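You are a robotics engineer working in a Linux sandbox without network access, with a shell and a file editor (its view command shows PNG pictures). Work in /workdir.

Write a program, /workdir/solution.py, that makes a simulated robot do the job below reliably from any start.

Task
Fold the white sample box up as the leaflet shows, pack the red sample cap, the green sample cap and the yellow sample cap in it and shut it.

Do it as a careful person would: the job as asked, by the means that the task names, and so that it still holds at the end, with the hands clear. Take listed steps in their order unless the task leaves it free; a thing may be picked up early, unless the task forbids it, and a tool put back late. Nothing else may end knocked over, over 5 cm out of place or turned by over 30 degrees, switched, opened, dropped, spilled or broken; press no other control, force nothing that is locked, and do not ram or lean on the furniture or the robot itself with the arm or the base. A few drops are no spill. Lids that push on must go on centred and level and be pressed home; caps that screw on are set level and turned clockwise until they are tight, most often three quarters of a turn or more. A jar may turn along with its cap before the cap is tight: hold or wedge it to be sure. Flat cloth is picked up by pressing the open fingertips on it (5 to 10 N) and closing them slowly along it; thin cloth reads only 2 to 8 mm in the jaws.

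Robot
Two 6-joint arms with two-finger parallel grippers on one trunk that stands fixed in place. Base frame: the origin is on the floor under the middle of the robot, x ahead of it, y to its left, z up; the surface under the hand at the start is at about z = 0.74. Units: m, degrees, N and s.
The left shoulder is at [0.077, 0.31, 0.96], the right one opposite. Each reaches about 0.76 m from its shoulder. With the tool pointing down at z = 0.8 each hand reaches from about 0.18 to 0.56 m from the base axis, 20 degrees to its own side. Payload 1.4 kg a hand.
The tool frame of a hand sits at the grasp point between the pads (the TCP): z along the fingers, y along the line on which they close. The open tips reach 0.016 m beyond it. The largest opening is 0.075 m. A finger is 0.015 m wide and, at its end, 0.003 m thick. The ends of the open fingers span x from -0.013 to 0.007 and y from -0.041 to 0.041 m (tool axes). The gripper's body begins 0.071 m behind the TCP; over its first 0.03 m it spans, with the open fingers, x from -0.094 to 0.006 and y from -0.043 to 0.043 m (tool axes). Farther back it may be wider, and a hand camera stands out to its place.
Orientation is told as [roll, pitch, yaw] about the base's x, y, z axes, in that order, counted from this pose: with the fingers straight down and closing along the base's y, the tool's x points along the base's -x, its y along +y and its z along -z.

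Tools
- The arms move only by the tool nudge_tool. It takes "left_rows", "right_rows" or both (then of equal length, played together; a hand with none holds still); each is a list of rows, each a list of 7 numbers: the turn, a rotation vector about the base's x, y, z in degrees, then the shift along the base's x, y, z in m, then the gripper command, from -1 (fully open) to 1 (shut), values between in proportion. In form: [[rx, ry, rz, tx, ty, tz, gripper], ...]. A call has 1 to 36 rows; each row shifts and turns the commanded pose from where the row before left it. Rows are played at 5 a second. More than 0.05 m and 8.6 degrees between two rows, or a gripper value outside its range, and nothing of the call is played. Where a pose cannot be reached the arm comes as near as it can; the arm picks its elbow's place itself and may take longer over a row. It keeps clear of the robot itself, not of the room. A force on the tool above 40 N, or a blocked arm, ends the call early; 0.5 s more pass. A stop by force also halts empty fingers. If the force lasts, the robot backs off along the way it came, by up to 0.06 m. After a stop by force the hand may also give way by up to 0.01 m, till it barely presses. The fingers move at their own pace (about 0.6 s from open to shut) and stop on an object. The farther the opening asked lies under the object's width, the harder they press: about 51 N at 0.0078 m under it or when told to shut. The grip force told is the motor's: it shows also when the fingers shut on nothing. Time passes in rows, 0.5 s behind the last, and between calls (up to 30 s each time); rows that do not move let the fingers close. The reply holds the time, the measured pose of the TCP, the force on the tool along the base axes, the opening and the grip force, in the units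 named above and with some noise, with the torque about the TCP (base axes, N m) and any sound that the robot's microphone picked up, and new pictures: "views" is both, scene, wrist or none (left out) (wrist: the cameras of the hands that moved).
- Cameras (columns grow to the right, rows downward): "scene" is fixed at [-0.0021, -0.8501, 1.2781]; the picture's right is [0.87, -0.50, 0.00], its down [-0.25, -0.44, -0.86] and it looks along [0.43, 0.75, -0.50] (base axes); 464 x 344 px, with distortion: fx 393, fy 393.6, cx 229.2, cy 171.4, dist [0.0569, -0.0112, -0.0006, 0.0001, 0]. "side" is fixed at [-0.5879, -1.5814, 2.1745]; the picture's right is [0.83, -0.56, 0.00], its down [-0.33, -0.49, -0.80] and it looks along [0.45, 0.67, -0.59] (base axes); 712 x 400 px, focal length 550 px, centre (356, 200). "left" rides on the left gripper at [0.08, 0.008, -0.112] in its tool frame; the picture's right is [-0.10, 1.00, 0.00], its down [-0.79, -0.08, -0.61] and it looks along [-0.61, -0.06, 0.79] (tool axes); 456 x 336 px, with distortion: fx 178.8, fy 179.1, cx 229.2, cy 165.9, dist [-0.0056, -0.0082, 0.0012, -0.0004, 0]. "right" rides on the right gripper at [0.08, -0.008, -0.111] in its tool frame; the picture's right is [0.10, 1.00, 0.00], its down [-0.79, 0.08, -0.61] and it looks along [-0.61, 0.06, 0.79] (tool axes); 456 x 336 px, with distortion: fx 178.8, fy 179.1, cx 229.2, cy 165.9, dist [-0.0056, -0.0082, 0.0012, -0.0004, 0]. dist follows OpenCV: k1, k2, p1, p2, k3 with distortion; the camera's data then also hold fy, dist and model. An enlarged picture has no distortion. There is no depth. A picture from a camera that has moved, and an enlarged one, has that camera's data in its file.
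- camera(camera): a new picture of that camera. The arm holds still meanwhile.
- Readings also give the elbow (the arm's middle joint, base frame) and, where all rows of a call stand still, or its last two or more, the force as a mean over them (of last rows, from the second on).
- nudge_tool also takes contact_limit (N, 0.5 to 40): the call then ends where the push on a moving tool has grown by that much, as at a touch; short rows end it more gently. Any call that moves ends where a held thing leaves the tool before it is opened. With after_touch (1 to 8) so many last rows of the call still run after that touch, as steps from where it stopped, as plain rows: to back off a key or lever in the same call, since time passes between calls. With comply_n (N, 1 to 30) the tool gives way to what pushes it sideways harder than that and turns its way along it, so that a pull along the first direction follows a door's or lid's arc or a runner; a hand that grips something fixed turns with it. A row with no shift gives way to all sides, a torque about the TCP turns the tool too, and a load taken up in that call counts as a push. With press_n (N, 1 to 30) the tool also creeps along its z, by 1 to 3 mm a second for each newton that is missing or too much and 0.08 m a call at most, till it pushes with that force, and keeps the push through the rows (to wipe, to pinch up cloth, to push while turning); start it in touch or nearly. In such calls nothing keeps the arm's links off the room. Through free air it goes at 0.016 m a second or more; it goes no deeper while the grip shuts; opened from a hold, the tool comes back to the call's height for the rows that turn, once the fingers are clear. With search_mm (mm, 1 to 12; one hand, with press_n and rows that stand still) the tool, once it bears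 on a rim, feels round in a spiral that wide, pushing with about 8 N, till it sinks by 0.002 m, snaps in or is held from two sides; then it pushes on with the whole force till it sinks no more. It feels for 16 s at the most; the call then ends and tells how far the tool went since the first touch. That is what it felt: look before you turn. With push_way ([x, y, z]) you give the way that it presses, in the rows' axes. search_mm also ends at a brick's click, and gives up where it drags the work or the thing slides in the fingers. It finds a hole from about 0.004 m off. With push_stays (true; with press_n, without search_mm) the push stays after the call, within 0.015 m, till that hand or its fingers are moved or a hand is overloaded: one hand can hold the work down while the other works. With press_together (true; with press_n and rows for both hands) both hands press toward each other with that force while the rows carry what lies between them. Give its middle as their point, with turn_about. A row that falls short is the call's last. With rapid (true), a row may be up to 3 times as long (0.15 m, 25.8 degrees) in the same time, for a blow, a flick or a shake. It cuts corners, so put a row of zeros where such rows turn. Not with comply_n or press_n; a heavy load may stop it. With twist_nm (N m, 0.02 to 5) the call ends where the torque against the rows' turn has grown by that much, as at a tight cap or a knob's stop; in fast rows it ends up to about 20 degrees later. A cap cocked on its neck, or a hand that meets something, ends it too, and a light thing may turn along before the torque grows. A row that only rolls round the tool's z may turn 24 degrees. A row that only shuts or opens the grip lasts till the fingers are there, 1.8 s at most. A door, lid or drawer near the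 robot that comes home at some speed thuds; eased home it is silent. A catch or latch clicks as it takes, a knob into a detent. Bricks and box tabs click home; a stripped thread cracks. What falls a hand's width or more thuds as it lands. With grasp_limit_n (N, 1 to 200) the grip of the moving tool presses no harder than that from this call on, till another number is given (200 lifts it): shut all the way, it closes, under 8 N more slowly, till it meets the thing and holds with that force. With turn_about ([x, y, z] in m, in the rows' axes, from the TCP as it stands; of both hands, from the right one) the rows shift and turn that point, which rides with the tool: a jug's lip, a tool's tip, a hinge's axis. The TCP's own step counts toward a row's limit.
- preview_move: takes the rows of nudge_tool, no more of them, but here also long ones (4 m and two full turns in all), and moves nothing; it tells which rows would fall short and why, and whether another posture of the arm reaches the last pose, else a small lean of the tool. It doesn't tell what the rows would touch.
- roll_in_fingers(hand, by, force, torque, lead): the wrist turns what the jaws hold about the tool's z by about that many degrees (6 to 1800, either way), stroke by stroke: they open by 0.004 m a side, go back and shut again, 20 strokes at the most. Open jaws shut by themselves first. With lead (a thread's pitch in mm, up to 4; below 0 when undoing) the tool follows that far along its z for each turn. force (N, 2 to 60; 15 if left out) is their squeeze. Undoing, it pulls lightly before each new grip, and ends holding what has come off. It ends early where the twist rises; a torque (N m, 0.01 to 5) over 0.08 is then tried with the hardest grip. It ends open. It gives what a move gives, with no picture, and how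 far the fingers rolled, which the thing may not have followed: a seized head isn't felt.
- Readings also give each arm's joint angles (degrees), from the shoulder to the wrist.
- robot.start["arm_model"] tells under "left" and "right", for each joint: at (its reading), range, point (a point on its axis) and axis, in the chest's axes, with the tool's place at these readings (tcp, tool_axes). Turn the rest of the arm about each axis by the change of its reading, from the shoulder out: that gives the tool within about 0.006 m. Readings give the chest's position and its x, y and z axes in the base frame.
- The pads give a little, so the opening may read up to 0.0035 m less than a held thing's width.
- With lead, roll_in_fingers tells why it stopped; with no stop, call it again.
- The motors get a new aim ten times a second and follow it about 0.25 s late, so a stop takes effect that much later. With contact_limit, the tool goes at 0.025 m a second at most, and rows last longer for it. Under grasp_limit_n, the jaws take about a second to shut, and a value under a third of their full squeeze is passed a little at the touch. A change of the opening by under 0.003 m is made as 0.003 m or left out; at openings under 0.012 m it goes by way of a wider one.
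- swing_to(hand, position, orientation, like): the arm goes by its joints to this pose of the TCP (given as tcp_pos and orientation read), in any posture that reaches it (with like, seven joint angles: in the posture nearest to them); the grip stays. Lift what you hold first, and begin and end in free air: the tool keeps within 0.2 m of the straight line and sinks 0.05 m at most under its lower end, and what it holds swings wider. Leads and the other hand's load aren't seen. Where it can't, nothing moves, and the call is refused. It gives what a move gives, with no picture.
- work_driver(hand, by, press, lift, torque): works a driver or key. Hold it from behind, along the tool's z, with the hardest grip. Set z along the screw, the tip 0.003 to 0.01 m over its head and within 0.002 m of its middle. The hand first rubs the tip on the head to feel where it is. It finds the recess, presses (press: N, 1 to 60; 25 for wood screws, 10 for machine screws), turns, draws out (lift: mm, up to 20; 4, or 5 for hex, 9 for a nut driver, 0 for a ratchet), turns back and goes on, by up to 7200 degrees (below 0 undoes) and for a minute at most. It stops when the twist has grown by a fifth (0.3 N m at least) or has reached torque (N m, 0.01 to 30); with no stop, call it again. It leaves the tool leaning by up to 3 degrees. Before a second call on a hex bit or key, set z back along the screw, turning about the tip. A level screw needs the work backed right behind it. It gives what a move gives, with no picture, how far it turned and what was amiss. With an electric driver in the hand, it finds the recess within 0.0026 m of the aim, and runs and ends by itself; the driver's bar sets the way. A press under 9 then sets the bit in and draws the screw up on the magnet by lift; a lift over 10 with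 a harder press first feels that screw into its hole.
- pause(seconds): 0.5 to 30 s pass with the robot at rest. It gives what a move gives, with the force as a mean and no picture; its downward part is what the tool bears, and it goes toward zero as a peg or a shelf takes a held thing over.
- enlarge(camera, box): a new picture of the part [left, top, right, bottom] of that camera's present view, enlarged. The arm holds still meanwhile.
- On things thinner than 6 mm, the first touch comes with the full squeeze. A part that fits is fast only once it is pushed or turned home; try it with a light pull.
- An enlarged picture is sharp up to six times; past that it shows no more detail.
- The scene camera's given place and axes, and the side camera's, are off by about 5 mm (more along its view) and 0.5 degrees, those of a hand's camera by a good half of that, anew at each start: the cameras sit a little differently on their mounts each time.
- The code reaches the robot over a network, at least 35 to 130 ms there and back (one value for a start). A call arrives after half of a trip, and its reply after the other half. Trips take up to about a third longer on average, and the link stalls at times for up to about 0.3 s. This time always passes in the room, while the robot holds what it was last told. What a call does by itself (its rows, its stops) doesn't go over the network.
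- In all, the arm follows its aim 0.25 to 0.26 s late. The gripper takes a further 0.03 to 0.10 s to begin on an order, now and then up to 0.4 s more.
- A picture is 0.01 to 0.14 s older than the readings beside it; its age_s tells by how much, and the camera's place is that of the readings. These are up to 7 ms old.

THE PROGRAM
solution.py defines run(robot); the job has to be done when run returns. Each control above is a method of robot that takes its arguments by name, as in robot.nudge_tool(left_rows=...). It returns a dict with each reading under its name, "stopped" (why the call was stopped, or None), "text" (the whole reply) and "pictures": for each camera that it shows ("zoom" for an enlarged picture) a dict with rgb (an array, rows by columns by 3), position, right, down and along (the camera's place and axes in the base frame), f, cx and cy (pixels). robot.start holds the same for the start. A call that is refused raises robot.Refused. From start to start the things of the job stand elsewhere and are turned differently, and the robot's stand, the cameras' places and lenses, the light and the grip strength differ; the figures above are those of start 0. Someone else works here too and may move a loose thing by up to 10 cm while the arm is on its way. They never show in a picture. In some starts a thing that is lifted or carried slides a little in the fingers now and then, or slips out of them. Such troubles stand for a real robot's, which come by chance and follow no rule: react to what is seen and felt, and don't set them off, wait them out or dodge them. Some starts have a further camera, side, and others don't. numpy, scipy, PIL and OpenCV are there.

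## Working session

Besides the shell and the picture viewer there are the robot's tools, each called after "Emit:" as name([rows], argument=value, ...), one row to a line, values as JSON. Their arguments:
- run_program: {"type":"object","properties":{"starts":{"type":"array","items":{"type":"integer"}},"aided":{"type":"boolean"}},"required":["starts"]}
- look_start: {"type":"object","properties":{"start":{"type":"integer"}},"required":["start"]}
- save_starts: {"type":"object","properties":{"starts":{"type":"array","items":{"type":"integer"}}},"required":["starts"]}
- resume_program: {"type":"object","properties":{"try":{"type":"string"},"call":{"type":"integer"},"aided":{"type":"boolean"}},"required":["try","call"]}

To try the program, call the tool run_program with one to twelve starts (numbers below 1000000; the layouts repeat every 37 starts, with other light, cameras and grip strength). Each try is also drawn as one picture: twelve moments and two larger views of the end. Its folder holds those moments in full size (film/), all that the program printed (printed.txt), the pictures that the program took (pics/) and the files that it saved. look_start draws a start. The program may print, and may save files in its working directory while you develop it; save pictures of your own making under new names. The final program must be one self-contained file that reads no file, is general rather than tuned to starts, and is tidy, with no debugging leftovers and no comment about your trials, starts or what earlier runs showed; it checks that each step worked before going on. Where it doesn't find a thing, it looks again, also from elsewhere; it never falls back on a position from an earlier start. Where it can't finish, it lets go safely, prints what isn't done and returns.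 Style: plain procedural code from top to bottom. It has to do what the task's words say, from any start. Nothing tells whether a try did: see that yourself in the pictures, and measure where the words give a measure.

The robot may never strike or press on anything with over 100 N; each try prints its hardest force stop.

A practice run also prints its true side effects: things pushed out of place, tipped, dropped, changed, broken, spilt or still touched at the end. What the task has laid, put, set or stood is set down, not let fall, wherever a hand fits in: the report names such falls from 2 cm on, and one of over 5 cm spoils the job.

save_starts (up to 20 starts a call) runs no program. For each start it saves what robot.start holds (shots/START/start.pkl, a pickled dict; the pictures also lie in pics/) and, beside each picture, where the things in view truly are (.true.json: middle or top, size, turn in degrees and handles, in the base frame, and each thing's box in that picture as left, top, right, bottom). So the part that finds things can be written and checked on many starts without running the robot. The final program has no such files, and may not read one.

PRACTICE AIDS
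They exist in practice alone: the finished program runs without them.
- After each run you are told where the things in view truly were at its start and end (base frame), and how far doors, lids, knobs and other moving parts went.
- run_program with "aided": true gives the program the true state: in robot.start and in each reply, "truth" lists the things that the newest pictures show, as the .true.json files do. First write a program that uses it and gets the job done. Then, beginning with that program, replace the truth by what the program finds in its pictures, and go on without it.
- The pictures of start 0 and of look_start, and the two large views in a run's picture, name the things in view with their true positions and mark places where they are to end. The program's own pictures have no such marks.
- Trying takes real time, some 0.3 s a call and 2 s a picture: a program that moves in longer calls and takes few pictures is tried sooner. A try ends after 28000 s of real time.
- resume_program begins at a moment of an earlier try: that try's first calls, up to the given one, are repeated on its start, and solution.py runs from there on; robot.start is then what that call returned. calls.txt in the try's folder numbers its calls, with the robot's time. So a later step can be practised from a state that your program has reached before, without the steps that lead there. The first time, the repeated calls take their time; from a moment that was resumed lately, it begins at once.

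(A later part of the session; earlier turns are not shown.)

Emit:
run_program(starts=[234,235,236,237,238,239,240,241,242,243,244,245], aided=false)

```text
start 234: the program ran to its end; ended at 1141 s after 715 calls; force stops 0; side effects: none; picture: runs/156_start234/film.png
truly, at the start (base frame, m): white sample box middle [0.426, -0.192, 0.741], turned -137.0 degrees; red sample cap middle [0.42, 0.098, 0.753], turned -10.0 degrees; white sample box inside top [0.427, -0.193, 0.743], turned -137.0 degrees; green sample cap middle [0.3, 0.155, 0.753], turned -72.0 degrees; yellow sample cap middle [0.579, 0.024, 0.753], turned -42.0 degrees; purple paste jar middle [0.285, 0.245, 0.759], turned -90.0 degrees; white sample box right side middle [0.344, -0.268, 0.741], turned to 0.0 degrees (shut 90.0, open 0.0); white sample box right front ear middle [0.264, -0.182, 0.741], turned to -0.0 degrees (shut 90.0, open 0.0); white sample box front wall middle [0.346, -0.106, 0.741], turned to -0.0 degrees (shut 90.0, open 0.0); white sample box wall top middle [0.327, -0.085, 0.741], turned to -0.0 degrees (shut 90.0, open 0.0); white sample box inner wall middle [0.307, -0.064, 0.741], turned to 0.0 degrees (shut 90.0, open 0.0); white sample box right back ear middle [0.424, -0.353, 0.741], turned to 0.0 degrees (shut 90.0, open 0.0); white sample box left front ear middle [0.428, -0.029, 0.741], turned to -0.0 degrees (shut 90.0, open 0.0); white sample box back wall middle [0.506, -0.278, 0.741], turned to -0.0 degrees (shut 90.0, open 0.0); white sample box left side middle [0.508, -0.115, 0.741], turned to 0.0 degrees (shut 90.0, open 0.0); teal box middle [0.47, 0.33, 0.767], turned -90.0 degrees
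truly, at the end (base frame, m): white sample box middle [0.409, 0.006, 0.741], turned 179.0 degrees; red sample cap middle [0.408, -0.038, 0.756], turned 63.0 degrees; white sample box inside top [0.409, 0.004, 0.743], turned 179.0 degrees; green sample cap middle [0.373, 0.026, 0.756], turned -34.0 degrees; yellow sample cap middle [0.445, 0.024, 0.756], turned 88.0 degrees; white sample box wall top middle [0.411, 0.094, 0.793], turned to 85.1 degrees (shut 90.0, open 0.0); white sample box right front ear middle [0.354, 0.095, 0.767], turned to 89.6 degrees (shut 90.0, open 0.0); white sample box right lid wing middle [0.329, 0.004, 0.771], turned to 96.3 degrees (shut 90.0, open 0.0); white sample box right side middle [0.323, 0.008, 0.767], turned to 90.4 degrees (shut 90.0, open 0.0); white sample box lid middle [0.409, -0.001, 0.79], turned to 93.6 degrees (shut 90.0, open 0.0); white sample box lid flap middle [0.411, 0.086, 0.767], turned to 86.2 degrees (shut 90.0, open 0.0); white sample box inner wall middle [0.411, 0.09, 0.768], turned to 94.0 degrees (shut 90.0, open 0.0); white sample box front wall middle [0.411, 0.098, 0.767], turned to 89.5 degrees (shut 90.0, open 0.0); white sample box left front ear middle [0.468, 0.093, 0.767], turned to 89.6 degrees (shut 90.0, open 0.0); white sample box right back ear middle [0.35, -0.08, 0.767], turned to 91.3 degrees (shut 90.0, open 0.0); white sample box left lid wing middle [0.489, 0.0, 0.77], turned to 95.5 degrees (shut 90.0, open 0.0)
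truly, parts that move: white sample box right side turns from 90 (shut) to 0 (open) degrees: 0 at the start, 0 to 161.4 on the way, 90.4 at the end; white sample box right front ear turns from 90 (shut) to 0 (open) degrees: -0 at the start, -78.9 to 172 on the way, 89.6 at the end; white sample box front wall turns from 90 (shut) to 0 (open) degrees: -0 at the start, -0.2 to 90.7 on the way, 89.5 at the end; white sample box wall top turns from 90 (shut) to 0 (open) degrees: -0 at the start, -0 to 97.9 on the way, 85.1 at the end; white sample box inner wall turns from 90 (shut) to 0 (open) degrees: 0 at the start, 0 to 107.9 on the way, 94 at the end; white sample box right back ear turns from 90 (shut) to 0 (open) degrees: 0 at the start, -78.9 to 172 on the way, 91.3 at the end; white sample box left front ear turns from 90 (shut) to 0 (open) degrees: -0 at the start, -78.7 to 171.4 on the way, 89.6 at the end; white sample box back wall turns from 90 (shut) to 0 (open) degrees: -0 at the start, -2.2 to 90.6 on the way, 87.7 at the end
The box is folded, packed and shut.

start 235: the program ran to its end; ended at 1279 s after 843 calls; force stops 0; side effects: none; picture: runs/156_start235/film.png
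truly, at the start (base frame, m): white sample box middle [0.402, -0.093, 0.741], turned 143.0 degrees; red sample cap middle [0.258, 0.242, 0.753], turned -114.0 degrees; white sample box inside top [0.401, -0.095, 0.743], turned 143.0 degrees; green sample cap middle [0.485, 0.19, 0.753], turned 106.0 degrees; yellow sample cap middle [0.389, 0.146, 0.753], turned -97.0 degrees; white sample box right back ear middle [0.243, -0.12, 0.741], turned to 0.0 degrees (shut 90.0, open 0.0); white sample box right side middle [0.312, -0.026, 0.741], turned to 0.0 degrees (shut 90.0, open 0.0); white sample box back wall middle [0.332, -0.187, 0.741], turned to -0.0 degrees (shut 90.0, open 0.0); white sample box right lid wing middle [0.181, -0.219, 0.741], turned to 0.0 degrees (shut 90.0, open 0.0); white sample box right front ear middle [0.383, 0.068, 0.741], turned to -0.0 degrees (shut 90.0, open 0.0); white sample box lid middle [0.265, -0.277, 0.741], turned to 0.0 degrees (shut 90.0, open 0.0); purple paste jar middle [0.235, 0.345, 0.759], turned -90.0 degrees; white sample box front wall middle [0.473, 0.0, 0.741], turned to -0.0 degrees (shut 90.0, open 0.0); white sample box left back ear middle [0.422, -0.254, 0.741], turned to 0.0 degrees (shut 90.0, open 0.0); white sample box left side middle [0.492, -0.161, 0.741], turned to 0.0 degrees (shut 90.0, open 0.0); white sample box wall top middle [0.49, 0.024, 0.741], turned to -0.0 degrees (shut 90.0, open 0.0)
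truly, at the end (base frame, m): white sample box middle [0.414, 0.033, 0.741], turned 174.0 degrees; red sample cap middle [0.409, -0.012, 0.756], turned -119.0 degrees; white sample box inside top [0.414, 0.032, 0.743], turned 174.0 degrees; green sample cap middle [0.452, 0.051, 0.756], turned 127.0 degrees; yellow sample cap middle [0.382, 0.057, 0.756], turned -82.0 degrees; white sample box wall top middle [0.423, 0.121, 0.793], turned to 81.0 degrees (shut 90.0, open 0.0); white sample box right front ear middle [0.367, 0.127, 0.766], turned to 89.6 degrees (shut 90.0, open 0.0); white sample box right lid wing middle [0.334, 0.037, 0.771], turned to 95.5 degrees (shut 90.0, open 0.0); white sample box right side middle [0.329, 0.042, 0.767], turned to 91.1 degrees (shut 90.0, open 0.0); white sample box lid middle [0.413, 0.026, 0.791], turned to 93.4 degrees (shut 90.0, open 0.0); white sample box lid flap middle [0.422, 0.113, 0.768], turned to 86.4 degrees (shut 90.0, open 0.0); white sample box inner wall middle [0.423, 0.117, 0.768], turned to 98.1 degrees (shut 90.0, open 0.0); white sample box front wall middle [0.423, 0.125, 0.767], turned to 89.5 degrees (shut 90.0, open 0.0); white sample box left front ear middle [0.48, 0.115, 0.767], turned to 89.6 degrees (shut 90.0, open 0.0); white sample box right back ear middle [0.348, -0.048, 0.766], turned to 91.3 degrees (shut 90.0, open 0.0); white sample box left lid wing middle [0.491, 0.021, 0.771], turned to 102.6 degrees (shut 90.0, open 0.0)
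truly, parts that move: white sample box right back ear turns from 90 (shut) to 0 (open) degrees: 0 at the start, -78.1 to 172 on the way, 91.3 at the end; white sample box right side turns from 90 (shut) to 0 (open) degrees: 0 at the start, 0 to 160.9 on the way, 91.1 at the end; white sample box back wall turns from 90 (shut) to 0 (open) degrees: -0 at the start, -2.2 to 90.6 on the way, 87.7 at the end; white sample box right lid wing turns from 90 (shut) to 0 (open) degrees: 0 at the start, 0 to 172 on the way, 95.5 at the end; white sample box right front ear turns from 90 (shut) to 0 (open) degrees: -0 at the start, -78.2 to 172 on the way, 89.6 at the end; white sample box lid turns from 90 (shut) to 0 (open) degrees: 0 at the start, -1 to 93.4 on the way, 93.4 at the end; white sample box front wall turns from 90 (shut) to 0 (open) degrees: -0 at the start, -0.1 to 90.7 on the way, 89.5 at the end; white sample box left back ear turns from 90 (shut) to 0 (open) degrees: 0 at the start, -76.4 to 163.4 on the way, 89.5 at the end
Trouble before the yellow cap is packed: stopped in row 6 (left hand): the held thing left the tool; the commanded pose is now the measured one
The box is folded, packed and shut.

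start 236: the program ran to its end; ended at 1079 s after 723 calls; force stops 7, the hardest at 41 N; side effects: none; picture: runs/156_start236/film.png
truly, at the start (base frame, m): white sample box middle [0.401, -0.303, 0.741], turned 148.0 degrees; red sample cap middle [0.294, 0.035, 0.753], turned 8.0 degrees; white sample box inside top [0.4, -0.304, 0.743], turned 148.0 degrees; green sample cap middle [0.428, 0.095, 0.753], turned -134.0 degrees; yellow sample cap middle [0.552, 0.027, 0.753], turned -62.0 degrees; white sample box right side middle [0.305, -0.244, 0.741], turned to 0.0 degrees (shut 90.0, open 0.0); white paste jar middle [0.285, 0.365, 0.759], turned -90.0 degrees; white sample box right front ear middle [0.367, -0.144, 0.741], turned to -0.0 degrees (shut 90.0, open 0.0); white sample box front wall middle [0.462, -0.203, 0.741], turned to -0.0 degrees (shut 90.0, open 0.0); white sample box right back ear middle [0.244, -0.343, 0.741], turned to 0.0 degrees (shut 90.0, open 0.0); white sample box wall top middle [0.478, -0.178, 0.741], turned to -0.0 degrees (shut 90.0, open 0.0); white sample box back wall middle [0.34, -0.402, 0.741], turned to -0.0 degrees (shut 90.0, open 0.0); white sample box inner wall middle [0.492, -0.154, 0.741], turned to -0.0 degrees (shut 90.0, open 0.0); purple paste jar middle [0.285, 0.195, 0.759], turned -90.0 degrees; white sample box left side middle [0.497, -0.361, 0.741], turned to 0.0 degrees (shut 90.0, open 0.0); white sample box left front ear middle [0.558, -0.261, 0.741], turned to -0.0 degrees (shut 90.0, open 0.0)
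truly, at the end (base frame, m): white sample box middle [0.416, -0.016, 0.741], turned -180.0 degrees; red sample cap middle [0.414, -0.058, 0.756], turned -90.0 degrees; white sample box inside top [0.416, -0.018, 0.743], turned -180.0 degrees; green sample cap middle [0.451, 0.003, 0.756], turned -11.0 degrees; yellow sample cap middle [0.289, 0.254, 0.753], turned 7.0 degrees; purple paste jar middle [0.285, 0.195, 0.759], turned -90.0 degrees; white sample box wall top middle [0.415, 0.072, 0.793], turned to 80.9 degrees (shut 90.0, open 0.0); white sample box front wall middle [0.415, 0.076, 0.767], turned to 89.5 degrees (shut 90.0, open 0.0); white sample box inner wall middle [0.415, 0.068, 0.768], turned to 98.2 degrees (shut 90.0, open 0.0); white sample box right side middle [0.329, -0.017, 0.767], turned to 90.2 degrees (shut 90.0, open 0.0); white sample box right lid wing middle [0.315, -0.25, 0.742], turned to 0.0 degrees (shut 90.0, open 0.0); white sample box lid flap middle [0.418, -0.353, 0.742], turned to 0.1 degrees (shut 90.0, open 0.0); white sample box left front ear middle [0.472, 0.073, 0.767], turned to 89.6 degrees (shut 90.0, open 0.0); white sample box lid middle [0.417, -0.246, 0.742], turned to -0.0 degrees (shut 90.0, open 0.0); white paste jar middle [0.285, 0.365, 0.759], turned -90.0 degrees; white sample box right back ear middle [0.358, -0.103, 0.767], turned to 93.4 degrees (shut 90.0, open 0.0)
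truly, parts that move: white sample box right side turns from 90 (shut) to 0 (open) degrees: 0 at the start, -0.1 to 161.1 on the way, 90.2 at the end; white sample box right front ear turns from 90 (shut) to 0 (open) degrees: -0 at the start, -78.8 to 172 on the way, 89.6 at the end; white sample box front wall turns from 90 (shut) to 0 (open) degrees: -0 at the start, -0.6 to 90.7 on the way, 89.5 at the end; white sample box right back ear turns from 90 (shut) to 0 (open) degrees: 0 at the start, -78.8 to 172 on the way, 93.4 at the end; white sample box wall top turns from 90 (shut) to 0 (open) degrees: -0 at the start, -0 to 97.5 on the way, 80.9 at the end; white sample box back wall turns from 90 (shut) to 0 (open) degrees: -0 at the start, -2 to 3.2 on the way, 0 at the end; white sample box inner wall turns from 90 (shut) to 0 (open) degrees: -0 at the start, -0.2 to 109.6 on the way, 98.2 at the end; white sample box left side turns from 90 (shut) to 0 (open) degrees: 0 at the start, 0 to 161 on the way, 90.2 at the end
Trouble before the yellow cap is packed: stopped in row 1 (left hand): the force on the tool passed its limit at 40 N (the readings are from after the stop); the commanded pose is now the measured one
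Trouble before the yellow cap is packed: stopped in row 1 (left hand): the force on the tool passed its limit at 40 N (the readings are from after the stop); the commanded pose is now the measured one
Trouble before the yellow cap is packed: stopped in row 5 (left hand): the force on the tool passed its limit at 41 N (the readings are from after the stop); the commanded pose is now the measured one
Trouble before the yellow cap is packed: stopped in row 1 (left hand): the force on the tool passed its limit at 40 N (the readings are from after the stop); the commanded pose is now the measured one
Trouble before the yellow cap is packed: stopped in row 1 (left hand): the force on the tool passed its limit at 40 N (the readings are from after the stop); the commanded pose is now the measured one
Trouble before the yellow cap is packed: the yellow cap is not in the jaws
Trouble before the yellow cap is packed: stopped in row 1 (left hand): the force on the tool passed its limit at 40 N (the readings are from after the stop); the commanded pose is now the measured one
Trouble before the yellow cap is packed: stopped in row 1 (left hand): the force on the tool passed its limit at 40 N (the readings are from after the stop); the commanded pose is now the measured one
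The job is not finished: could not see to it that the yellow cap is packed

start 237: the program ran to its end; ended at 1063 s after 687 calls; force stops 0; side effects: none; picture: runs/156_start237/film.png
truly, at the start (base frame, m): white sample box middle [0.492, -0.201, 0.741], turned 164.0 degrees; red sample cap middle [0.361, 0.02, 0.753], turned -95.0 degrees; white sample box inside top [0.492, -0.203, 0.743], turned 164.0 degrees; green sample cap middle [0.482, 0.072, 0.753], turned -170.0 degrees; yellow sample cap middle [0.343, 0.161, 0.753], turned -2.0 degrees; white sample box right side middle [0.385, -0.17, 0.741], turned to 0.0 degrees (shut 90.0, open 0.0); white sample box right back ear middle [0.352, -0.282, 0.741], turned to 0.0 degrees (shut 90.0, open 0.0); white sample box right front ear middle [0.418, -0.057, 0.741], turned to -0.0 degrees (shut 90.0, open 0.0); white sample box back wall middle [0.459, -0.314, 0.741], turned to -0.0 degrees (shut 90.0, open 0.0); purple paste jar middle [0.335, 0.245, 0.759], turned -90.0 degrees; white sample box right lid wing middle [0.329, -0.396, 0.741], turned to 0.0 degrees (shut 90.0, open 0.0); white sample box front wall middle [0.525, -0.089, 0.741], turned to -0.0 degrees (shut 90.0, open 0.0); white sample box wall top middle [0.534, -0.061, 0.741], turned to -0.0 degrees (shut 90.0, open 0.0); white sample box lid middle [0.428, -0.421, 0.741], turned to 0.0 degrees (shut 90.0, open 0.0); white sample box inner wall middle [0.542, -0.034, 0.741], turned to 0.0 degrees (shut 90.0, open 0.0); white sample box left side middle [0.6, -0.233, 0.741], turned to 0.0 degrees (shut 90.0, open 0.0)
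truly, at the end (base frame, m): white sample box middle [0.381, 0.003, 0.741], turned -179.0 degrees; red sample cap middle [0.38, -0.04, 0.756], turned 141.0 degrees; green sample cap middle [0.418, 0.025, 0.756], turned -130.0 degrees; yellow sample cap middle [0.344, 0.022, 0.756], turned 60.0 degrees; white sample box wall top middle [0.38, 0.091, 0.793], turned to 81.9 degrees (shut 90.0, open 0.0); white sample box right front ear middle [0.323, 0.09, 0.767], turned to 89.6 degrees (shut 90.0, open 0.0); white sample box right lid wing middle [0.302, -0.003, 0.77], turned to 96.0 degrees (shut 90.0, open 0.0); white sample box right side middle [0.295, 0.001, 0.767], turned to 90.3 degrees (shut 90.0, open 0.0); white sample box inner wall middle [0.38, 0.088, 0.768], turned to 97.2 degrees (shut 90.0, open 0.0); white sample box lid middle [0.382, -0.004, 0.79], turned to 94.1 degrees (shut 90.0, open 0.0); white sample box front wall middle [0.38, 0.095, 0.767], turned to 89.5 degrees (shut 90.0, open 0.0); white sample box lid flap middle [0.38, 0.083, 0.766], turned to 85.7 degrees (shut 90.0, open 0.0); white sample box left front ear middle [0.437, 0.092, 0.767], turned to 89.6 degrees (shut 90.0, open 0.0); white sample box right back ear middle [0.325, -0.086, 0.767], turned to 90.7 degrees (shut 90.0, open 0.0); white sample box left lid wing middle [0.462, 0.0, 0.77], turned to 95.3 degrees (shut 90.0, open 0.0); white sample box back wall middle [0.383, -0.09, 0.767], turned to 87.7 degrees (shut 90.0, open 0.0)
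truly, parts that move: white sample box right side turns from 90 (shut) to 0 (open) degrees: 0 at the start, 0 to 161 on the way, 90.3 at the end; white sample box right back ear turns from 90 (shut) to 0 (open) degrees: 0 at the start, -78.3 to 172 on the way, 90.7 at the end; white sample box right front ear turns from 90 (shut) to 0 (open) degrees: -0 at the start, -78.3 to 172 on the way, 89.6 at the end; white sample box back wall turns from 90 (shut) to 0 (open) degrees: -0 at the start, -2 to 90.6 on the way, 87.7 at the end; white sample box right lid wing turns from 90 (shut) to 0 (open) degrees: 0 at the start, 0 to 172 on the way, 96 at the end; white sample box front wall turns from 90 (shut) to 0 (open) degrees: -0 at the start, -0.9 to 90.7 on the way, 89.5 at the end; white sample box wall top turns from 90 (shut) to 0 (open) degrees: -0 at the start, -0 to 97.9 on the way, 81.9 at the end; white sample box lid turns from 90 (shut) to 0 (open) degrees: 0 at the start, -1.1 to 94.1 on the way, 94.1 at the end
The box is folded, packed and shut.

start 238: the program ran to its end; ended at 1374 s after 861 calls; force stops 0; side effects: none; picture: runs/156_start238/film.png
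truly, at the start (base frame, m): white sample box middle [0.478, -0.183, 0.741], turned 148.0 degrees; red sample cap middle [0.429, 0.175, 0.753], turned 64.0 degrees; white sample box inside top [0.477, -0.184, 0.743], turned 148.0 degrees; green sample cap middle [0.59, 0.108, 0.753], turned 26.0 degrees; yellow sample cap middle [0.749, 0.17, 0.753], turned -100.0 degrees; white sample box right back ear middle [0.321, -0.222, 0.741], turned to 0.0 degrees (shut 90.0, open 0.0); white sample box right side middle [0.383, -0.123, 0.741], turned to 0.0 degrees (shut 90.0, open 0.0); white sample box back wall middle [0.415, -0.282, 0.741], turned to -0.0 degrees (shut 90.0, open 0.0); white sample box right lid wing middle [0.268, -0.325, 0.741], turned to 0.0 degrees (shut 90.0, open 0.0); white sample box lid middle [0.356, -0.377, 0.741], turned to -0.0 degrees (shut 90.0, open 0.0); purple paste jar middle [0.385, 0.295, 0.759], turned -90.0 degrees; white sample box right front ear middle [0.446, -0.024, 0.741], turned to -0.0 degrees (shut 90.0, open 0.0); white sample box left back ear middle [0.51, -0.341, 0.741], turned to 0.0 degrees (shut 90.0, open 0.0); white sample box front wall middle [0.541, -0.084, 0.741], turned to -0.0 degrees (shut 90.0, open 0.0); white sample box left side middle [0.573, -0.243, 0.741], turned to -0.0 degrees (shut 90.0, open 0.0); white sample box wall top middle [0.556, -0.059, 0.741], turned to -0.0 degrees (shut 90.0, open 0.0)
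truly, at the end (base frame, m): white sample box middle [0.425, 0.024, 0.741], turned 177.0 degrees; red sample cap middle [0.421, -0.019, 0.756], turned -14.0 degrees; white sample box inside top [0.425, 0.022, 0.743], turned 177.0 degrees; green sample cap middle [0.385, 0.049, 0.756], turned 42.0 degrees; yellow sample cap middle [0.46, 0.044, 0.756], turned 12.0 degrees; white sample box wall top middle [0.43, 0.112, 0.793], turned to 82.3 degrees (shut 90.0, open 0.0); white sample box right front ear middle [0.373, 0.115, 0.767], turned to 89.6 degrees (shut 90.0, open 0.0); white sample box right lid wing middle [0.347, 0.024, 0.77], turned to 100.6 degrees (shut 90.0, open 0.0); white sample box right side middle [0.338, 0.029, 0.767], turned to 89.6 degrees (shut 90.0, open 0.0); white sample box inner wall middle [0.43, 0.109, 0.768], turned to 96.8 degrees (shut 90.0, open 0.0); white sample box front wall middle [0.43, 0.116, 0.767], turned to 89.5 degrees (shut 90.0, open 0.0); white sample box lid flap middle [0.429, 0.104, 0.766], turned to 85.8 degrees (shut 90.0, open 0.0); white sample box lid middle [0.425, 0.017, 0.79], turned to 94.0 degrees (shut 90.0, open 0.0); white sample box left front ear middle [0.487, 0.109, 0.767], turned to 89.6 degrees (shut 90.0, open 0.0); white sample box left lid wing middle [0.505, 0.015, 0.77], turned to 95.8 degrees (shut 90.0, open 0.0); white sample box left side middle [0.511, 0.019, 0.767], turned to 90.6 degrees (shut 90.0, open 0.0)
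truly, parts that move: white sample box right back ear turns from 90 (shut) to 0 (open) degrees: 0 at the start, -36 to 172 on the way, 90.3 at the end; white sample box right side turns from 90 (shut) to 0 (open) degrees: 0 at the start, 0 to 149.1 on the way, 89.6 at the end; white sample box back wall turns from 90 (shut) to 0 (open) degrees: -0 at the start, -2.1 to 90.6 on the way, 87.7 at the end; white sample box right lid wing turns from 90 (shut) to 0 (open) degrees: 0 at the start, 0 to 172 on the way, 100.6 at the end; white sample box lid turns from 90 (shut) to 0 (open) degrees: -0 at the start, -1.1 to 94 on the way, 94 at the end; white sample box right front ear turns from 90 (shut) to 0 (open) degrees: -0 at the start, -36.1 to 172 on the way, 89.6 at the end; white sample box left back ear turns from 90 (shut) to 0 (open) degrees: 0 at the start, -77.6 to 165.5 on the way, 89.5 at the end; white sample box front wall turns from 90 (shut) to 0 (open) degrees: -0 at the start, -0.1 to 90.7 on the way, 89.5 at the end
Trouble before the card lies where it is folded: the box did not get to its place
Trouble before a wing is up: the left hand is held up
The box is folded, packed and shut.

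start 239: the program ran to its end; ended at 1127 s after 737 calls; force stops 0; side effects: none; picture: runs/156_start239/film.png
truly, at the start (base frame, m): white sample box middle [0.388, -0.146, 0.741], turned -140.0 degrees; red sample cap middle [0.334, 0.16, 0.753], turned 111.0 degrees; white sample box inside top [0.389, -0.147, 0.743], turned -140.0 degrees; green sample cap middle [0.474, 0.127, 0.753], turned -94.0 degrees; yellow sample cap middle [0.603, 0.252, 0.753], turned -105.0 degrees; white sample box right front ear middle [0.227, -0.128, 0.741], turned to -0.0 degrees (shut 90.0, open 0.0); purple paste jar middle [0.285, 0.345, 0.759], turned -90.0 degrees; white sample box front wall middle [0.313, -0.056, 0.741], turned to -0.0 degrees (shut 90.0, open 0.0); white sample box wall top middle [0.294, -0.034, 0.741], turned to -0.0 degrees (shut 90.0, open 0.0); white sample box inner wall middle [0.276, -0.012, 0.741], turned to 0.0 degrees (shut 90.0, open 0.0); white sample box right side middle [0.302, -0.218, 0.741], turned to 0.0 degrees (shut 90.0, open 0.0); white sample box left front ear middle [0.398, 0.016, 0.741], turned to -0.0 degrees (shut 90.0, open 0.0); white sample box left side middle [0.474, -0.074, 0.741], turned to 0.0 degrees (shut 90.0, open 0.0); white sample box right back ear middle [0.377, -0.307, 0.741], turned to 0.0 degrees (shut 90.0, open 0.0); teal box middle [0.47, 0.43, 0.767], turned -90.0 degrees; white sample box back wall middle [0.463, -0.236, 0.741], turned to -0.0 degrees (shut 90.0, open 0.0)
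truly, at the end (base frame, m): white sample box middle [0.41, 0.039, 0.741], turned 178.0 degrees; red sample cap middle [0.408, -0.002, 0.756], turned 60.0 degrees; white sample box inside top [0.41, 0.037, 0.743], turned 178.0 degrees; green sample cap middle [0.377, 0.061, 0.756], turned -106.0 degrees; yellow sample cap middle [0.447, 0.06, 0.756], turned -100.0 degrees; white sample box wall top middle [0.413, 0.127, 0.793], turned to 82.4 degrees (shut 90.0, open 0.0); white sample box right front ear middle [0.356, 0.129, 0.767], turned to 89.6 degrees (shut 90.0, open 0.0); white sample box right lid wing middle [0.33, 0.037, 0.77], turned to 95.0 degrees (shut 90.0, open 0.0); white sample box right side middle [0.324, 0.041, 0.767], turned to 90.4 degrees (shut 90.0, open 0.0); white sample box inner wall middle [0.413, 0.123, 0.768], turned to 96.8 degrees (shut 90.0, open 0.0); white sample box lid middle [0.41, 0.032, 0.79], turned to 94.1 degrees (shut 90.0, open 0.0); white sample box front wall middle [0.413, 0.13, 0.767], turned to 89.5 degrees (shut 90.0, open 0.0); white sample box lid flap middle [0.412, 0.119, 0.766], turned to 85.7 degrees (shut 90.0, open 0.0); white sample box left front ear middle [0.47, 0.125, 0.767], turned to 89.6 degrees (shut 90.0, open 0.0); white sample box right back ear middle [0.35, -0.048, 0.767], turned to 89.5 degrees (shut 90.0, open 0.0); white sample box left lid wing middle [0.49, 0.032, 0.77], turned to 94.6 degrees (shut 90.0, open 0.0)
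truly, parts that move: white sample box right front ear turns from 90 (shut) to 0 (open) degrees: -0 at the start, -78.9 to 172 on the way, 89.6 at the end; white sample box front wall turns from 90 (shut) to 0 (open) degrees: -0 at the start, -1.2 to 90.6 on the way, 89.5 at the end; white sample box wall top turns from 90 (shut) to 0 (open) degrees: -0 at the start, -0 to 97.6 on the way, 82.4 at the end; white sample box inner wall turns from 90 (shut) to 0 (open) degrees: 0 at the start, -0.6 to 108.7 on the way, 96.8 at the end; white sample box right side turns from 90 (shut) to 0 (open) degrees: 0 at the start, 0 to 161.2 on the way, 90.4 at the end; white sample box left front ear turns from 90 (shut) to 0 (open) degrees: -0 at the start, -78.2 to 171.1 on the way, 89.6 at the end; white sample box left side turns from 90 (shut) to 0 (open) degrees: 0 at the start, 0 to 161 on the way, 90.1 at the end; white sample box right back ear turns from 90 (shut) to 0 (open) degrees: 0 at the start, -78.9 to 172 on the way, 89.5 at the end
The box is folded, packed and shut.

start 240: the program ran to its end; ended at 933 s after 611 calls; force stops 0; side effects: none; picture: runs/156_start240/film.png
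truly, at the start (base frame, m): white sample box middle [0.415, -0.091, 0.741], turned 166.0 degrees; red sample cap middle [0.341, 0.253, 0.753], turned 147.0 degrees; white sample box inside top [0.415, -0.093, 0.743], turned 166.0 degrees; green sample cap middle [0.492, 0.227, 0.753], turned 130.0 degrees; yellow sample cap middle [0.651, 0.242, 0.753], turned -137.0 degrees; white sample box right side middle [0.306, -0.065, 0.741], turned to -0.0 degrees (shut 90.0, open 0.0); white sample box right back ear middle [0.279, -0.178, 0.741], turned to 0.0 degrees (shut 90.0, open 0.0); white sample box right front ear middle [0.334, 0.049, 0.741], turned to -0.0 degrees (shut 90.0, open 0.0); white sample box back wall middle [0.388, -0.205, 0.741], turned to -0.0 degrees (shut 90.0, open 0.0); white sample box front wall middle [0.442, 0.023, 0.741], turned to -0.0 degrees (shut 90.0, open 0.0); white sample box wall top middle [0.449, 0.051, 0.741], turned to -0.0 degrees (shut 90.0, open 0.0); white sample box inner wall middle [0.456, 0.079, 0.741], turned to -0.0 degrees (shut 90.0, open 0.0); white sample box right lid wing middle [0.261, -0.293, 0.741], turned to 0.0 degrees (shut 90.0, open 0.0); white sample box left side middle [0.524, -0.117, 0.741], turned to 0.0 degrees (shut 90.0, open 0.0); white sample box lid middle [0.361, -0.314, 0.741], turned to 0.0 degrees (shut 90.0, open 0.0); purple paste jar middle [0.335, 0.395, 0.759], turned -90.0 degrees
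truly, at the end (base frame, m): white sample box middle [0.392, 0.035, 0.741], turned 177.0 degrees; white sample box inside top [0.391, 0.034, 0.743], turned 177.0 degrees; green sample cap middle [0.356, 0.059, 0.756], turned 102.0 degrees; yellow sample cap middle [0.425, 0.054, 0.756], turned -124.0 degrees; white sample box wall top middle [0.396, 0.124, 0.793], turned to 83.2 degrees (shut 90.0, open 0.0); white sample box right front ear middle [0.339, 0.126, 0.767], turned to 89.6 degrees (shut 90.0, open 0.0); white sample box right lid wing middle [0.31, 0.035, 0.772], turned to 92.9 degrees (shut 90.0, open 0.0); white sample box right side middle [0.305, 0.039, 0.767], turned to 90.3 degrees (shut 90.0, open 0.0); white sample box lid middle [0.391, 0.028, 0.792], turned to 92.9 degrees (shut 90.0, open 0.0); white sample box lid flap middle [0.395, 0.115, 0.77], turned to 86.8 degrees (shut 90.0, open 0.0); white sample box inner wall middle [0.395, 0.12, 0.768], turned to 95.9 degrees (shut 90.0, open 0.0); white sample box front wall middle [0.396, 0.127, 0.767], turned to 89.5 degrees (shut 90.0, open 0.0); white sample box left front ear middle [0.453, 0.121, 0.767], turned to 89.6 degrees (shut 90.0, open 0.0); white sample box right back ear middle [0.33, -0.05, 0.767], turned to 90.6 degrees (shut 90.0, open 0.0); white sample box left lid wing middle [0.471, 0.028, 0.772], turned to 95.3 degrees (shut 90.0, open 0.0); white sample box back wall middle [0.387, -0.057, 0.767], turned to 87.6 degrees (shut 90.0, open 0.0)
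truly, parts that move: white sample box right side turns from 90 (shut) to 0 (open) degrees: -0 at the start, -0 to 161.1 on the way, 90.3 at the end; white sample box right back ear turns from 90 (shut) to 0 (open) degrees: 0 at the start, -78.6 to 172 on the way, 90.6 at the end; white sample box right front ear turns from 90 (shut) to 0 (open) degrees: -0 at the start, -78.6 to 172 on the way, 89.6 at the end; white sample box back wall turns from 90 (shut) to 0 (open) degrees: -0 at the start, -2.1 to 90.6 on the way, 87.6 at the end; white sample box front wall turns from 90 (shut) to 0 (open) degrees: -0 at the start, -0.8 to 90.8 on the way, 89.5 at the end; white sample box wall top turns from 90 (shut) to 0 (open) degrees: -0 at the start, -0 to 97.9 on the way, 83.2 at the end; white sample box inner wall turns from 90 (shut) to 0 (open) degrees: -0 at the start, -0.2 to 107.1 on the way, 95.9 at the end; white sample box right lid wing turns from 90 (shut) to 0 (open) degrees: 0 at the start, 0 to 168.5 on the way, 92.9 at the end
The box is folded, packed and shut.

start 241: the program ran to its end; ended at 1068 s after 695 calls; force stops 0; side effects: none; picture: runs/156_start241/film.png
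truly, at the start (base frame, m): white sample box middle [0.452, -0.128, 0.741], turned 153.0 degrees; red sample cap middle [0.64, 0.115, 0.753], turned 49.0 degrees; white sample box inside top [0.451, -0.13, 0.743], turned 153.0 degrees; green sample cap middle [0.501, 0.206, 0.753], turned -43.0 degrees; yellow sample cap middle [0.533, 0.103, 0.753], turned 86.0 degrees; white sample box right side middle [0.352, -0.078, 0.741], turned to 0.0 degrees (shut 90.0, open 0.0); white sample box right back ear middle [0.299, -0.182, 0.741], turned to 0.0 degrees (shut 90.0, open 0.0); white sample box back wall middle [0.399, -0.233, 0.741], turned to -0.0 degrees (shut 90.0, open 0.0); white sample box right front ear middle [0.405, 0.027, 0.741], turned to -0.0 degrees (shut 90.0, open 0.0); white sample box right lid wing middle [0.256, -0.29, 0.741], turned to 0.0 degrees (shut 90.0, open 0.0); purple paste jar middle [0.335, 0.295, 0.759], turned -90.0 degrees; white sample box front wall middle [0.505, -0.024, 0.741], turned to -0.0 degrees (shut 90.0, open 0.0); white sample box lid middle [0.348, -0.333, 0.741], turned to 0.0 degrees (shut 90.0, open 0.0); white sample box wall top middle [0.518, 0.002, 0.741], turned to -0.0 degrees (shut 90.0, open 0.0); white sample box left side middle [0.552, -0.179, 0.741], turned to 0.0 degrees (shut 90.0, open 0.0); white sample box left back ear middle [0.499, -0.283, 0.741], turned to 0.0 degrees (shut 90.0, open 0.0)
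truly, at the end (base frame, m): white sample box middle [0.389, 0.027, 0.741], turned 177.0 degrees; red sample cap middle [0.387, -0.018, 0.756], turned -35.0 degrees; green sample cap middle [0.355, 0.049, 0.756], turned -40.0 degrees; yellow sample cap middle [0.425, 0.046, 0.756], turned 66.0 degrees; white sample box wall top middle [0.394, 0.116, 0.793], turned to 80.0 degrees (shut 90.0, open 0.0); white sample box right front ear middle [0.337, 0.119, 0.767], turned to 89.6 degrees (shut 90.0, open 0.0); white sample box right lid wing middle [0.309, 0.028, 0.773], turned to 95.0 degrees (shut 90.0, open 0.0); white sample box right side middle [0.303, 0.032, 0.767], turned to 90.0 degrees (shut 90.0, open 0.0); white sample box lid middle [0.389, 0.02, 0.793], turned to 92.3 degrees (shut 90.0, open 0.0); white sample box lid flap middle [0.394, 0.108, 0.772], turned to 87.4 degrees (shut 90.0, open 0.0); white sample box inner wall middle [0.394, 0.112, 0.769], turned to 99.1 degrees (shut 90.0, open 0.0); white sample box front wall middle [0.395, 0.119, 0.767], turned to 89.5 degrees (shut 90.0, open 0.0); white sample box left front ear middle [0.452, 0.112, 0.767], turned to 89.6 degrees (shut 90.0, open 0.0); white sample box right back ear middle [0.327, -0.057, 0.767], turned to 90.9 degrees (shut 90.0, open 0.0); white sample box left lid wing middle [0.467, 0.019, 0.773], turned to 100.3 degrees (shut 90.0, open 0.0); white sample box back wall middle [0.384, -0.065, 0.767], turned to 87.6 degrees (shut 90.0, open 0.0)
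truly, parts that move: white sample box right side turns from 90 (shut) to 0 (open) degrees: 0 at the start, 0 to 161.1 on the way, 90 at the end; white sample box right back ear turns from 90 (shut) to 0 (open) degrees: 0 at the start, -78.7 to 172 on the way, 90.9 at the end; white sample box back wall turns from 90 (shut) to 0 (open) degrees: -0 at the start, -2 to 90.6 on the way, 87.6 at the end; white sample box right front ear turns from 90 (shut) to 0 (open) degrees: -0 at the start, -78.7 to 172 on the way, 89.6 at the end; white sample box right lid wing turns from 90 (shut) to 0 (open) degrees: 0 at the start, 0 to 172 on the way, 95 at the end; white sample box front wall turns from 90 (shut) to 0 (open) degrees: -0 at the start, -0.1 to 90.7 on the way, 89.5 at the end; white sample box lid turns from 90 (shut) to 0 (open) degrees: 0 at the start, -1 to 92.3 on the way, 92.3 at the end; white sample box wall top turns from 90 (shut) to 0 (open) degrees: -0 at the start, -0.4 to 91.3 on the way, 80 at the end
Trouble before a wing is up: stopped in row 7 (right hand): the arm was blocked (hand on something outside); the commanded pose is now the measured one
The box is folded, packed and shut.

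start 242: the program ran to its end; ended at 1160 s after 735 calls; force stops 0; side effects: none; picture: runs/156_start242/film.png
truly, at the start (base frame, m): white sample box middle [0.46, -0.249, 0.741], turned -141.0 degrees; red sample cap middle [0.368, 0.049, 0.753], turned 155.0 degrees; white sample box inside top [0.461, -0.25, 0.743], turned -141.0 degrees; green sample cap middle [0.586, 0.139, 0.753], turned 54.0 degrees; yellow sample cap middle [0.554, 0.035, 0.753], turned 117.0 degrees; white sample box right front ear middle [0.299, -0.227, 0.741], turned to -0.0 degrees (shut 90.0, open 0.0); white sample box front wall middle [0.386, -0.158, 0.741], turned to -0.0 degrees (shut 90.0, open 0.0); white sample box right side middle [0.372, -0.319, 0.741], turned to 0.0 degrees (shut 90.0, open 0.0); white sample box wall top middle [0.368, -0.135, 0.741], turned to -0.0 degrees (shut 90.0, open 0.0); white sample box inner wall middle [0.351, -0.113, 0.741], turned to 0.0 degrees (shut 90.0, open 0.0); purple paste jar middle [0.335, 0.295, 0.759], turned -90.0 degrees; white sample box left front ear middle [0.474, -0.087, 0.741], turned to -0.0 degrees (shut 90.0, open 0.0); white sample box right back ear middle [0.445, -0.41, 0.741], turned to 0.0 degrees (shut 90.0, open 0.0); white sample box left side middle [0.547, -0.179, 0.741], turned to 0.0 degrees (shut 90.0, open 0.0); white sample box back wall middle [0.533, -0.341, 0.741], turned to -0.0 degrees (shut 90.0, open 0.0); white sample box left back ear middle [0.62, -0.27, 0.741], turned to 0.0 degrees (shut 90.0, open 0.0)
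truly, at the end (base frame, m): white sample box middle [0.394, 0.038, 0.741], turned 178.0 degrees; red sample cap middle [0.391, -0.004, 0.756], turned 106.0 degrees; white sample box inside top [0.394, 0.037, 0.743], turned 178.0 degrees; green sample cap middle [0.356, 0.062, 0.756], turned 72.0 degrees; yellow sample cap middle [0.429, 0.058, 0.756], turned 165.0 degrees; white sample box wall top middle [0.397, 0.127, 0.793], turned to 81.5 degrees (shut 90.0, open 0.0); white sample box right front ear middle [0.34, 0.128, 0.767], turned to 89.6 degrees (shut 90.0, open 0.0); white sample box right lid wing middle [0.313, 0.037, 0.771], turned to 91.6 degrees (shut 90.0, open 0.0); white sample box right side middle [0.308, 0.041, 0.767], turned to 90.4 degrees (shut 90.0, open 0.0); white sample box lid middle [0.394, 0.031, 0.791], turned to 93.3 degrees (shut 90.0, open 0.0); white sample box lid flap middle [0.397, 0.118, 0.769], turned to 86.5 degrees (shut 90.0, open 0.0); white sample box inner wall middle [0.397, 0.123, 0.768], turned to 97.6 degrees (shut 90.0, open 0.0); white sample box front wall middle [0.397, 0.13, 0.767], turned to 89.5 degrees (shut 90.0, open 0.0); white sample box left front ear middle [0.454, 0.125, 0.767], turned to 89.6 degrees (shut 90.0, open 0.0); white sample box right back ear middle [0.334, -0.048, 0.767], turned to 89.9 degrees (shut 90.0, open 0.0); white sample box left lid wing middle [0.474, 0.032, 0.771], turned to 95.1 degrees (shut 90.0, open 0.0)
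truly, parts that move: white sample box right front ear turns from 90 (shut) to 0 (open) degrees: -0 at the start, -78.8 to 172 on the way, 89.6 at the end; white sample box front wall turns from 90 (shut) to 0 (open) degrees: -0 at the start, -0.1 to 90.7 on the way, 89.5 at the end; white sample box right side turns from 90 (shut) to 0 (open) degrees: 0 at the start, 0 to 161.1 on the way, 90.4 at the end; white sample box wall top turns from 90 (shut) to 0 (open) degrees: -0 at the start, -0.3 to 97.6 on the way, 81.5 at the end; white sample box inner wall turns from 90 (shut) to 0 (open) degrees: 0 at the start, -0.2 to 109.6 on the way, 97.6 at the end; white sample box left front ear turns from 90 (shut) to 0 (open) degrees: -0 at the start, -77.5 to 171.7 on the way, 89.6 at the end; white sample box right back ear turns from 90 (shut) to 0 (open) degrees: 0 at the start, -78.7 to 172 on the way, 89.9 at the end; white sample box left side turns from 90 (shut) to 0 (open) degrees: 0 at the start, 0 to 160.8 on the way, 89.9 at the end
The box is folded, packed and shut.

start 243: the program ran to its end; ended at 962 s after 638 calls; force stops 0; side effects: none; picture: runs/156_start243/film.png
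truly, at the start (base frame, m): white sample box middle [0.387, -0.109, 0.741], turned 157.0 degrees; red sample cap middle [0.366, 0.214, 0.753], turned -6.0 degrees; white sample box inside top [0.386, -0.11, 0.743], turned 157.0 degrees; green sample cap middle [0.536, 0.247, 0.753], turned 112.0 degrees; yellow sample cap middle [0.267, 0.183, 0.753], turned 86.0 degrees; white sample box right side middle [0.283, -0.065, 0.741], turned to 0.0 degrees (shut 90.0, open 0.0); white sample box right front ear middle [0.329, 0.043, 0.741], turned to -0.0 degrees (shut 90.0, open 0.0); white sample box front wall middle [0.432, 0.0, 0.741], turned to -0.0 degrees (shut 90.0, open 0.0); white sample box right back ear middle [0.238, -0.173, 0.741], turned to 0.0 degrees (shut 90.0, open 0.0); white sample box back wall middle [0.341, -0.217, 0.741], turned to -0.0 degrees (shut 90.0, open 0.0); white sample box wall top middle [0.444, 0.026, 0.741], turned to -0.0 degrees (shut 90.0, open 0.0); white sample box left side middle [0.49, -0.152, 0.741], turned to 0.0 degrees (shut 90.0, open 0.0); white sample box inner wall middle [0.455, 0.052, 0.741], turned to 0.0 degrees (shut 90.0, open 0.0); white sample box left front ear middle [0.536, -0.044, 0.741], turned to -0.0 degrees (shut 90.0, open 0.0); white sample box left back ear middle [0.445, -0.26, 0.741], turned to 0.0 degrees (shut 90.0, open 0.0); purple paste jar middle [0.235, 0.395, 0.759], turned -90.0 degrees
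truly, at the end (base frame, m): white sample box middle [0.421, 0.03, 0.741], turned 177.0 degrees; red sample cap middle [0.418, -0.011, 0.756], turned -68.0 degrees; white sample box inside top [0.421, 0.029, 0.743], turned 177.0 degrees; green sample cap middle [0.455, 0.049, 0.756], turned 128.0 degrees; yellow sample cap middle [0.387, 0.05, 0.756], turned 151.0 degrees; white sample box wall top middle [0.425, 0.119, 0.793], turned to 83.3 degrees (shut 90.0, open 0.0); white sample box right front ear middle [0.368, 0.122, 0.767], turned to 89.6 degrees (shut 90.0, open 0.0); white sample box right lid wing middle [0.34, 0.03, 0.771], turned to 94.2 degrees (shut 90.0, open 0.0); white sample box right side middle [0.334, 0.035, 0.767], turned to 90.4 degrees (shut 90.0, open 0.0); white sample box lid flap middle [0.425, 0.111, 0.769], turned to 86.5 degrees (shut 90.0, open 0.0); white sample box inner wall middle [0.425, 0.115, 0.768], turned to 95.8 degrees (shut 90.0, open 0.0); white sample box front wall middle [0.425, 0.122, 0.767], turned to 89.5 degrees (shut 90.0, open 0.0); white sample box lid middle [0.42, 0.023, 0.791], turned to 93.3 degrees (shut 90.0, open 0.0); white sample box left front ear middle [0.482, 0.116, 0.767], turned to 89.6 degrees (shut 90.0, open 0.0); white sample box right back ear middle [0.359, -0.055, 0.767], turned to 90.1 degrees (shut 90.0, open 0.0); white sample box left lid wing middle [0.501, 0.023, 0.771], turned to 94.3 degrees (shut 90.0, open 0.0)
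truly, parts that move: white sample box right side turns from 90 (shut) to 0 (open) degrees: 0 at the start, 0 to 161.1 on the way, 90.4 at the end; white sample box right front ear turns from 90 (shut) to 0 (open) degrees: -0 at the start, -78.8 to 172 on the way, 89.6 at the end; white sample box front wall turns from 90 (shut) to 0 (open) degrees: -0 at the start, -0.4 to 90.8 on the way, 89.5 at the end; white sample box right back ear turns from 90 (shut) to 0 (open) degrees: 0 at the start, -78.7 to 172 on the way, 90.1 at the end; white sample box back wall turns from 90 (shut) to 0 (open) degrees: -0 at the start, -2.1 to 90.6 on the way, 87.6 at the end; white sample box wall top turns from 90 (shut) to 0 (open) degrees: -0 at the start, -0 to 97.8 on the way, 83.3 at the end; white sample box left side turns from 90 (shut) to 0 (open) degrees: 0 at the start, 0 to 160.4 on the way, 90.1 at the end; white sample box inner wall turns from 90 (shut) to 0 (open) degrees: 0 at the start, 0 to 106.7 on the way, 95.8 at the end
The box is folded, packed and shut.

start 244: the program ran to its end; ended at 1009 s after 658 calls; force stops 0; side effects: none; picture: runs/156_start244/film.png
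truly, at the start (base frame, m): white sample box middle [0.482, -0.058, 0.741], turned 166.0 degrees; red sample cap middle [0.333, 0.226, 0.753], turned 101.0 degrees; white sample box inside top [0.481, -0.06, 0.743], turned 166.0 degrees; green sample cap middle [0.448, 0.228, 0.753], turned -60.0 degrees; yellow sample cap middle [0.553, 0.286, 0.753], turned 124.0 degrees; white sample box right side middle [0.373, -0.03, 0.741], turned to 0.0 degrees (shut 90.0, open 0.0); white sample box right back ear middle [0.345, -0.144, 0.741], turned to 0.0 degrees (shut 90.0, open 0.0); white sample box right front ear middle [0.402, 0.084, 0.741], turned to -0.0 degrees (shut 90.0, open 0.0); purple paste jar middle [0.285, 0.395, 0.759], turned -90.0 degrees; white sample box right lid wing middle [0.326, -0.258, 0.741], turned to 0.0 degrees (shut 90.0, open 0.0); white sample box inner wall middle [0.525, 0.111, 0.741], turned to 0.0 degrees (shut 90.0, open 0.0); white sample box back wall middle [0.453, -0.172, 0.741], turned to -0.0 degrees (shut 90.0, open 0.0); white sample box wall top middle [0.518, 0.084, 0.741], turned to -0.0 degrees (shut 90.0, open 0.0); white sample box front wall middle [0.511, 0.056, 0.741], turned to -0.0 degrees (shut 90.0, open 0.0); white sample box lid middle [0.426, -0.28, 0.741], turned to 0.0 degrees (shut 90.0, open 0.0); teal box middle [0.47, 0.48, 0.767], turned -90.0 degrees
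truly, at the end (base frame, m): white sample box middle [0.402, 0.025, 0.741], turned 176.0 degrees; red sample cap middle [0.399, -0.018, 0.756], turned 135.0 degrees; white sample box inside top [0.402, 0.024, 0.743], turned 176.0 degrees; green sample cap middle [0.367, 0.048, 0.756], turned -88.0 degrees; yellow sample cap middle [0.437, 0.043, 0.756], turned 144.0 degrees; white sample box wall top middle [0.408, 0.114, 0.793], turned to 83.9 degrees (shut 90.0, open 0.0); white sample box right front ear middle [0.351, 0.117, 0.767], turned to 89.6 degrees (shut 90.0, open 0.0); white sample box right lid wing middle [0.322, 0.027, 0.771], turned to 95.5 degrees (shut 90.0, open 0.0); white sample box right side middle [0.316, 0.031, 0.767], turned to 90.1 degrees (shut 90.0, open 0.0); white sample box lid middle [0.402, 0.018, 0.791], turned to 93.2 degrees (shut 90.0, open 0.0); white sample box lid flap middle [0.408, 0.105, 0.769], turned to 86.5 degrees (shut 90.0, open 0.0); white sample box inner wall middle [0.408, 0.11, 0.768], turned to 95.2 degrees (shut 90.0, open 0.0); white sample box front wall middle [0.409, 0.117, 0.767], turned to 89.5 degrees (shut 90.0, open 0.0); white sample box left front ear middle [0.465, 0.11, 0.767], turned to 89.6 degrees (shut 90.0, open 0.0); white sample box right back ear middle [0.339, -0.059, 0.767], turned to 90.9 degrees (shut 90.0, open 0.0); white sample box left lid wing middle [0.482, 0.016, 0.771], turned to 95.2 degrees (shut 90.0, open 0.0)
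truly, parts that move: white sample box right side turns from 90 (shut) to 0 (open) degrees: 0 at the start, 0 to 161.4 on the way, 90.1 at the end; white sample box right back ear turns from 90 (shut) to 0 (open) degrees: 0 at the start, -78.9 to 172 on the way, 90.9 at the end; white sample box right front ear turns from 90 (shut) to 0 (open) degrees: -0 at the start, -78.9 to 172 on the way, 89.6 at the end; white sample box right lid wing turns from 90 (shut) to 0 (open) degrees: 0 at the start, 0 to 172 on the way, 95.5 at the end; white sample box inner wall turns from 90 (shut) to 0 (open) degrees: 0 at the start, -0.2 to 107.4 on the way, 95.2 at the end; white sample box back wall turns from 90 (shut) to 0 (open) degrees: -0 at the start, -2.1 to 90.6 on the way, 87.7 at the end; white sample box wall top turns from 90 (shut) to 0 (open) degrees: -0 at the start, -0.1 to 97.2 on the way, 83.9 at the end; white sample box front wall turns from 90 (shut) to 0 (open) degrees: -0 at the start, -0.7 to 90.7 on the way, 89.5 at the end
The box is folded, packed and shut.

start 245: the program ran to its end; ended at 1248 s after 802 calls; force stops 0; side effects: none; picture: runs/156_start245/film.png
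truly, at the start (base frame, m): white sample box middle [0.497, -0.176, 0.741], turned 153.0 degrees; red sample cap middle [0.403, 0.202, 0.753], turned -170.0 degrees; white sample box inside top [0.497, -0.177, 0.743], turned 153.0 degrees; green sample cap middle [0.451, 0.106, 0.753], turned 23.0 degrees; yellow sample cap middle [0.601, 0.068, 0.753], turned 79.0 degrees; white sample box right back ear middle [0.344, -0.228, 0.741], turned to 0.0 degrees (shut 90.0, open 0.0); white sample box right side middle [0.398, -0.124, 0.741], turned to 0.0 degrees (shut 90.0, open 0.0); white sample box back wall middle [0.443, -0.28, 0.741], turned to -0.0 degrees (shut 90.0, open 0.0); white sample box right lid wing middle [0.3, -0.335, 0.741], turned to 0.0 degrees (shut 90.0, open 0.0); white paste jar middle [0.385, 0.465, 0.759], turned -90.0 degrees; white sample box lid middle [0.392, -0.379, 0.741], turned to 0.0 degrees (shut 90.0, open 0.0); white sample box right front ear middle [0.452, -0.02, 0.741], turned to -0.0 degrees (shut 90.0, open 0.0); purple paste jar middle [0.385, 0.295, 0.759], turned -90.0 degrees; white sample box front wall middle [0.551, -0.072, 0.741], turned to -0.0 degrees (shut 90.0, open 0.0); white sample box left back ear middle [0.543, -0.331, 0.741], turned to 0.0 degrees (shut 90.0, open 0.0); white sample box left side middle [0.597, -0.227, 0.741], turned to 0.0 degrees (shut 90.0, open 0.0)
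truly, at the end (base frame, m): white sample box middle [0.422, 0.031, 0.741], turned 178.0 degrees; red sample cap middle [0.419, -0.011, 0.756], turned 90.0 degrees; white sample box inside top [0.422, 0.03, 0.743], turned 178.0 degrees; yellow sample cap middle [0.456, 0.05, 0.756], turned 114.0 degrees; white sample box wall top middle [0.424, 0.12, 0.793], turned to 82.7 degrees (shut 90.0, open 0.0); white sample box right front ear middle [0.367, 0.121, 0.767], turned to 89.6 degrees (shut 90.0, open 0.0); white sample box right lid wing middle [0.344, 0.03, 0.771], turned to 102.1 degrees (shut 90.0, open 0.0); white sample box right side middle [0.336, 0.034, 0.767], turned to 90.3 degrees (shut 90.0, open 0.0); white sample box lid middle [0.422, 0.025, 0.791], turned to 93.5 degrees (shut 90.0, open 0.0); white sample box inner wall middle [0.424, 0.116, 0.768], turned to 96.4 degrees (shut 90.0, open 0.0); white sample box lid flap middle [0.424, 0.112, 0.768], turned to 86.3 degrees (shut 90.0, open 0.0); white sample box front wall middle [0.425, 0.123, 0.767], turned to 89.5 degrees (shut 90.0, open 0.0); white sample box left front ear middle [0.482, 0.118, 0.767], turned to 89.6 degrees (shut 90.0, open 0.0); white sample box right back ear middle [0.362, -0.055, 0.767], turned to 90.3 degrees (shut 90.0, open 0.0); white sample box left lid wing middle [0.5, 0.025, 0.771], turned to 102.2 degrees (shut 90.0, open 0.0); white sample box left side middle [0.508, 0.029, 0.767], turned to 90.0 degrees (shut 90.0, open 0.0)
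truly, parts that move: white sample box right back ear turns from 90 (shut) to 0 (open) degrees: 0 at the start, -78.3 to 172 on the way, 90.3 at the end; white sample box right side turns from 90 (shut) to 0 (open) degrees: 0 at the start, 0 to 161 on the way, 90.3 at the end; white sample box back wall turns from 90 (shut) to 0 (open) degrees: -0 at the start, -2.1 to 90.5 on the way, 87.7 at the end; white sample box right lid wing turns from 90 (shut) to 0 (open) degrees: 0 at the start, 0 to 172 on the way, 102.1 at the end; white sample box lid turns from 90 (shut) to 0 (open) degrees: 0 at the start, -1.1 to 93.5 on the way, 93.5 at the end; white sample box right front ear turns from 90 (shut) to 0 (open) degrees: -0 at the start, -78.3 to 172 on the way, 89.6 at the end; white sample box front wall turns from 90 (shut) to 0 (open) degrees: -0 at the start, -1.1 to 90.7 on the way, 89.5 at the end; white sample box left back ear turns from 90 (shut) to 0 (open) degrees: 0 at the start, -77.3 to 159.4 on the way, 89.5 at the end
The box is folded, packed and shut.
```

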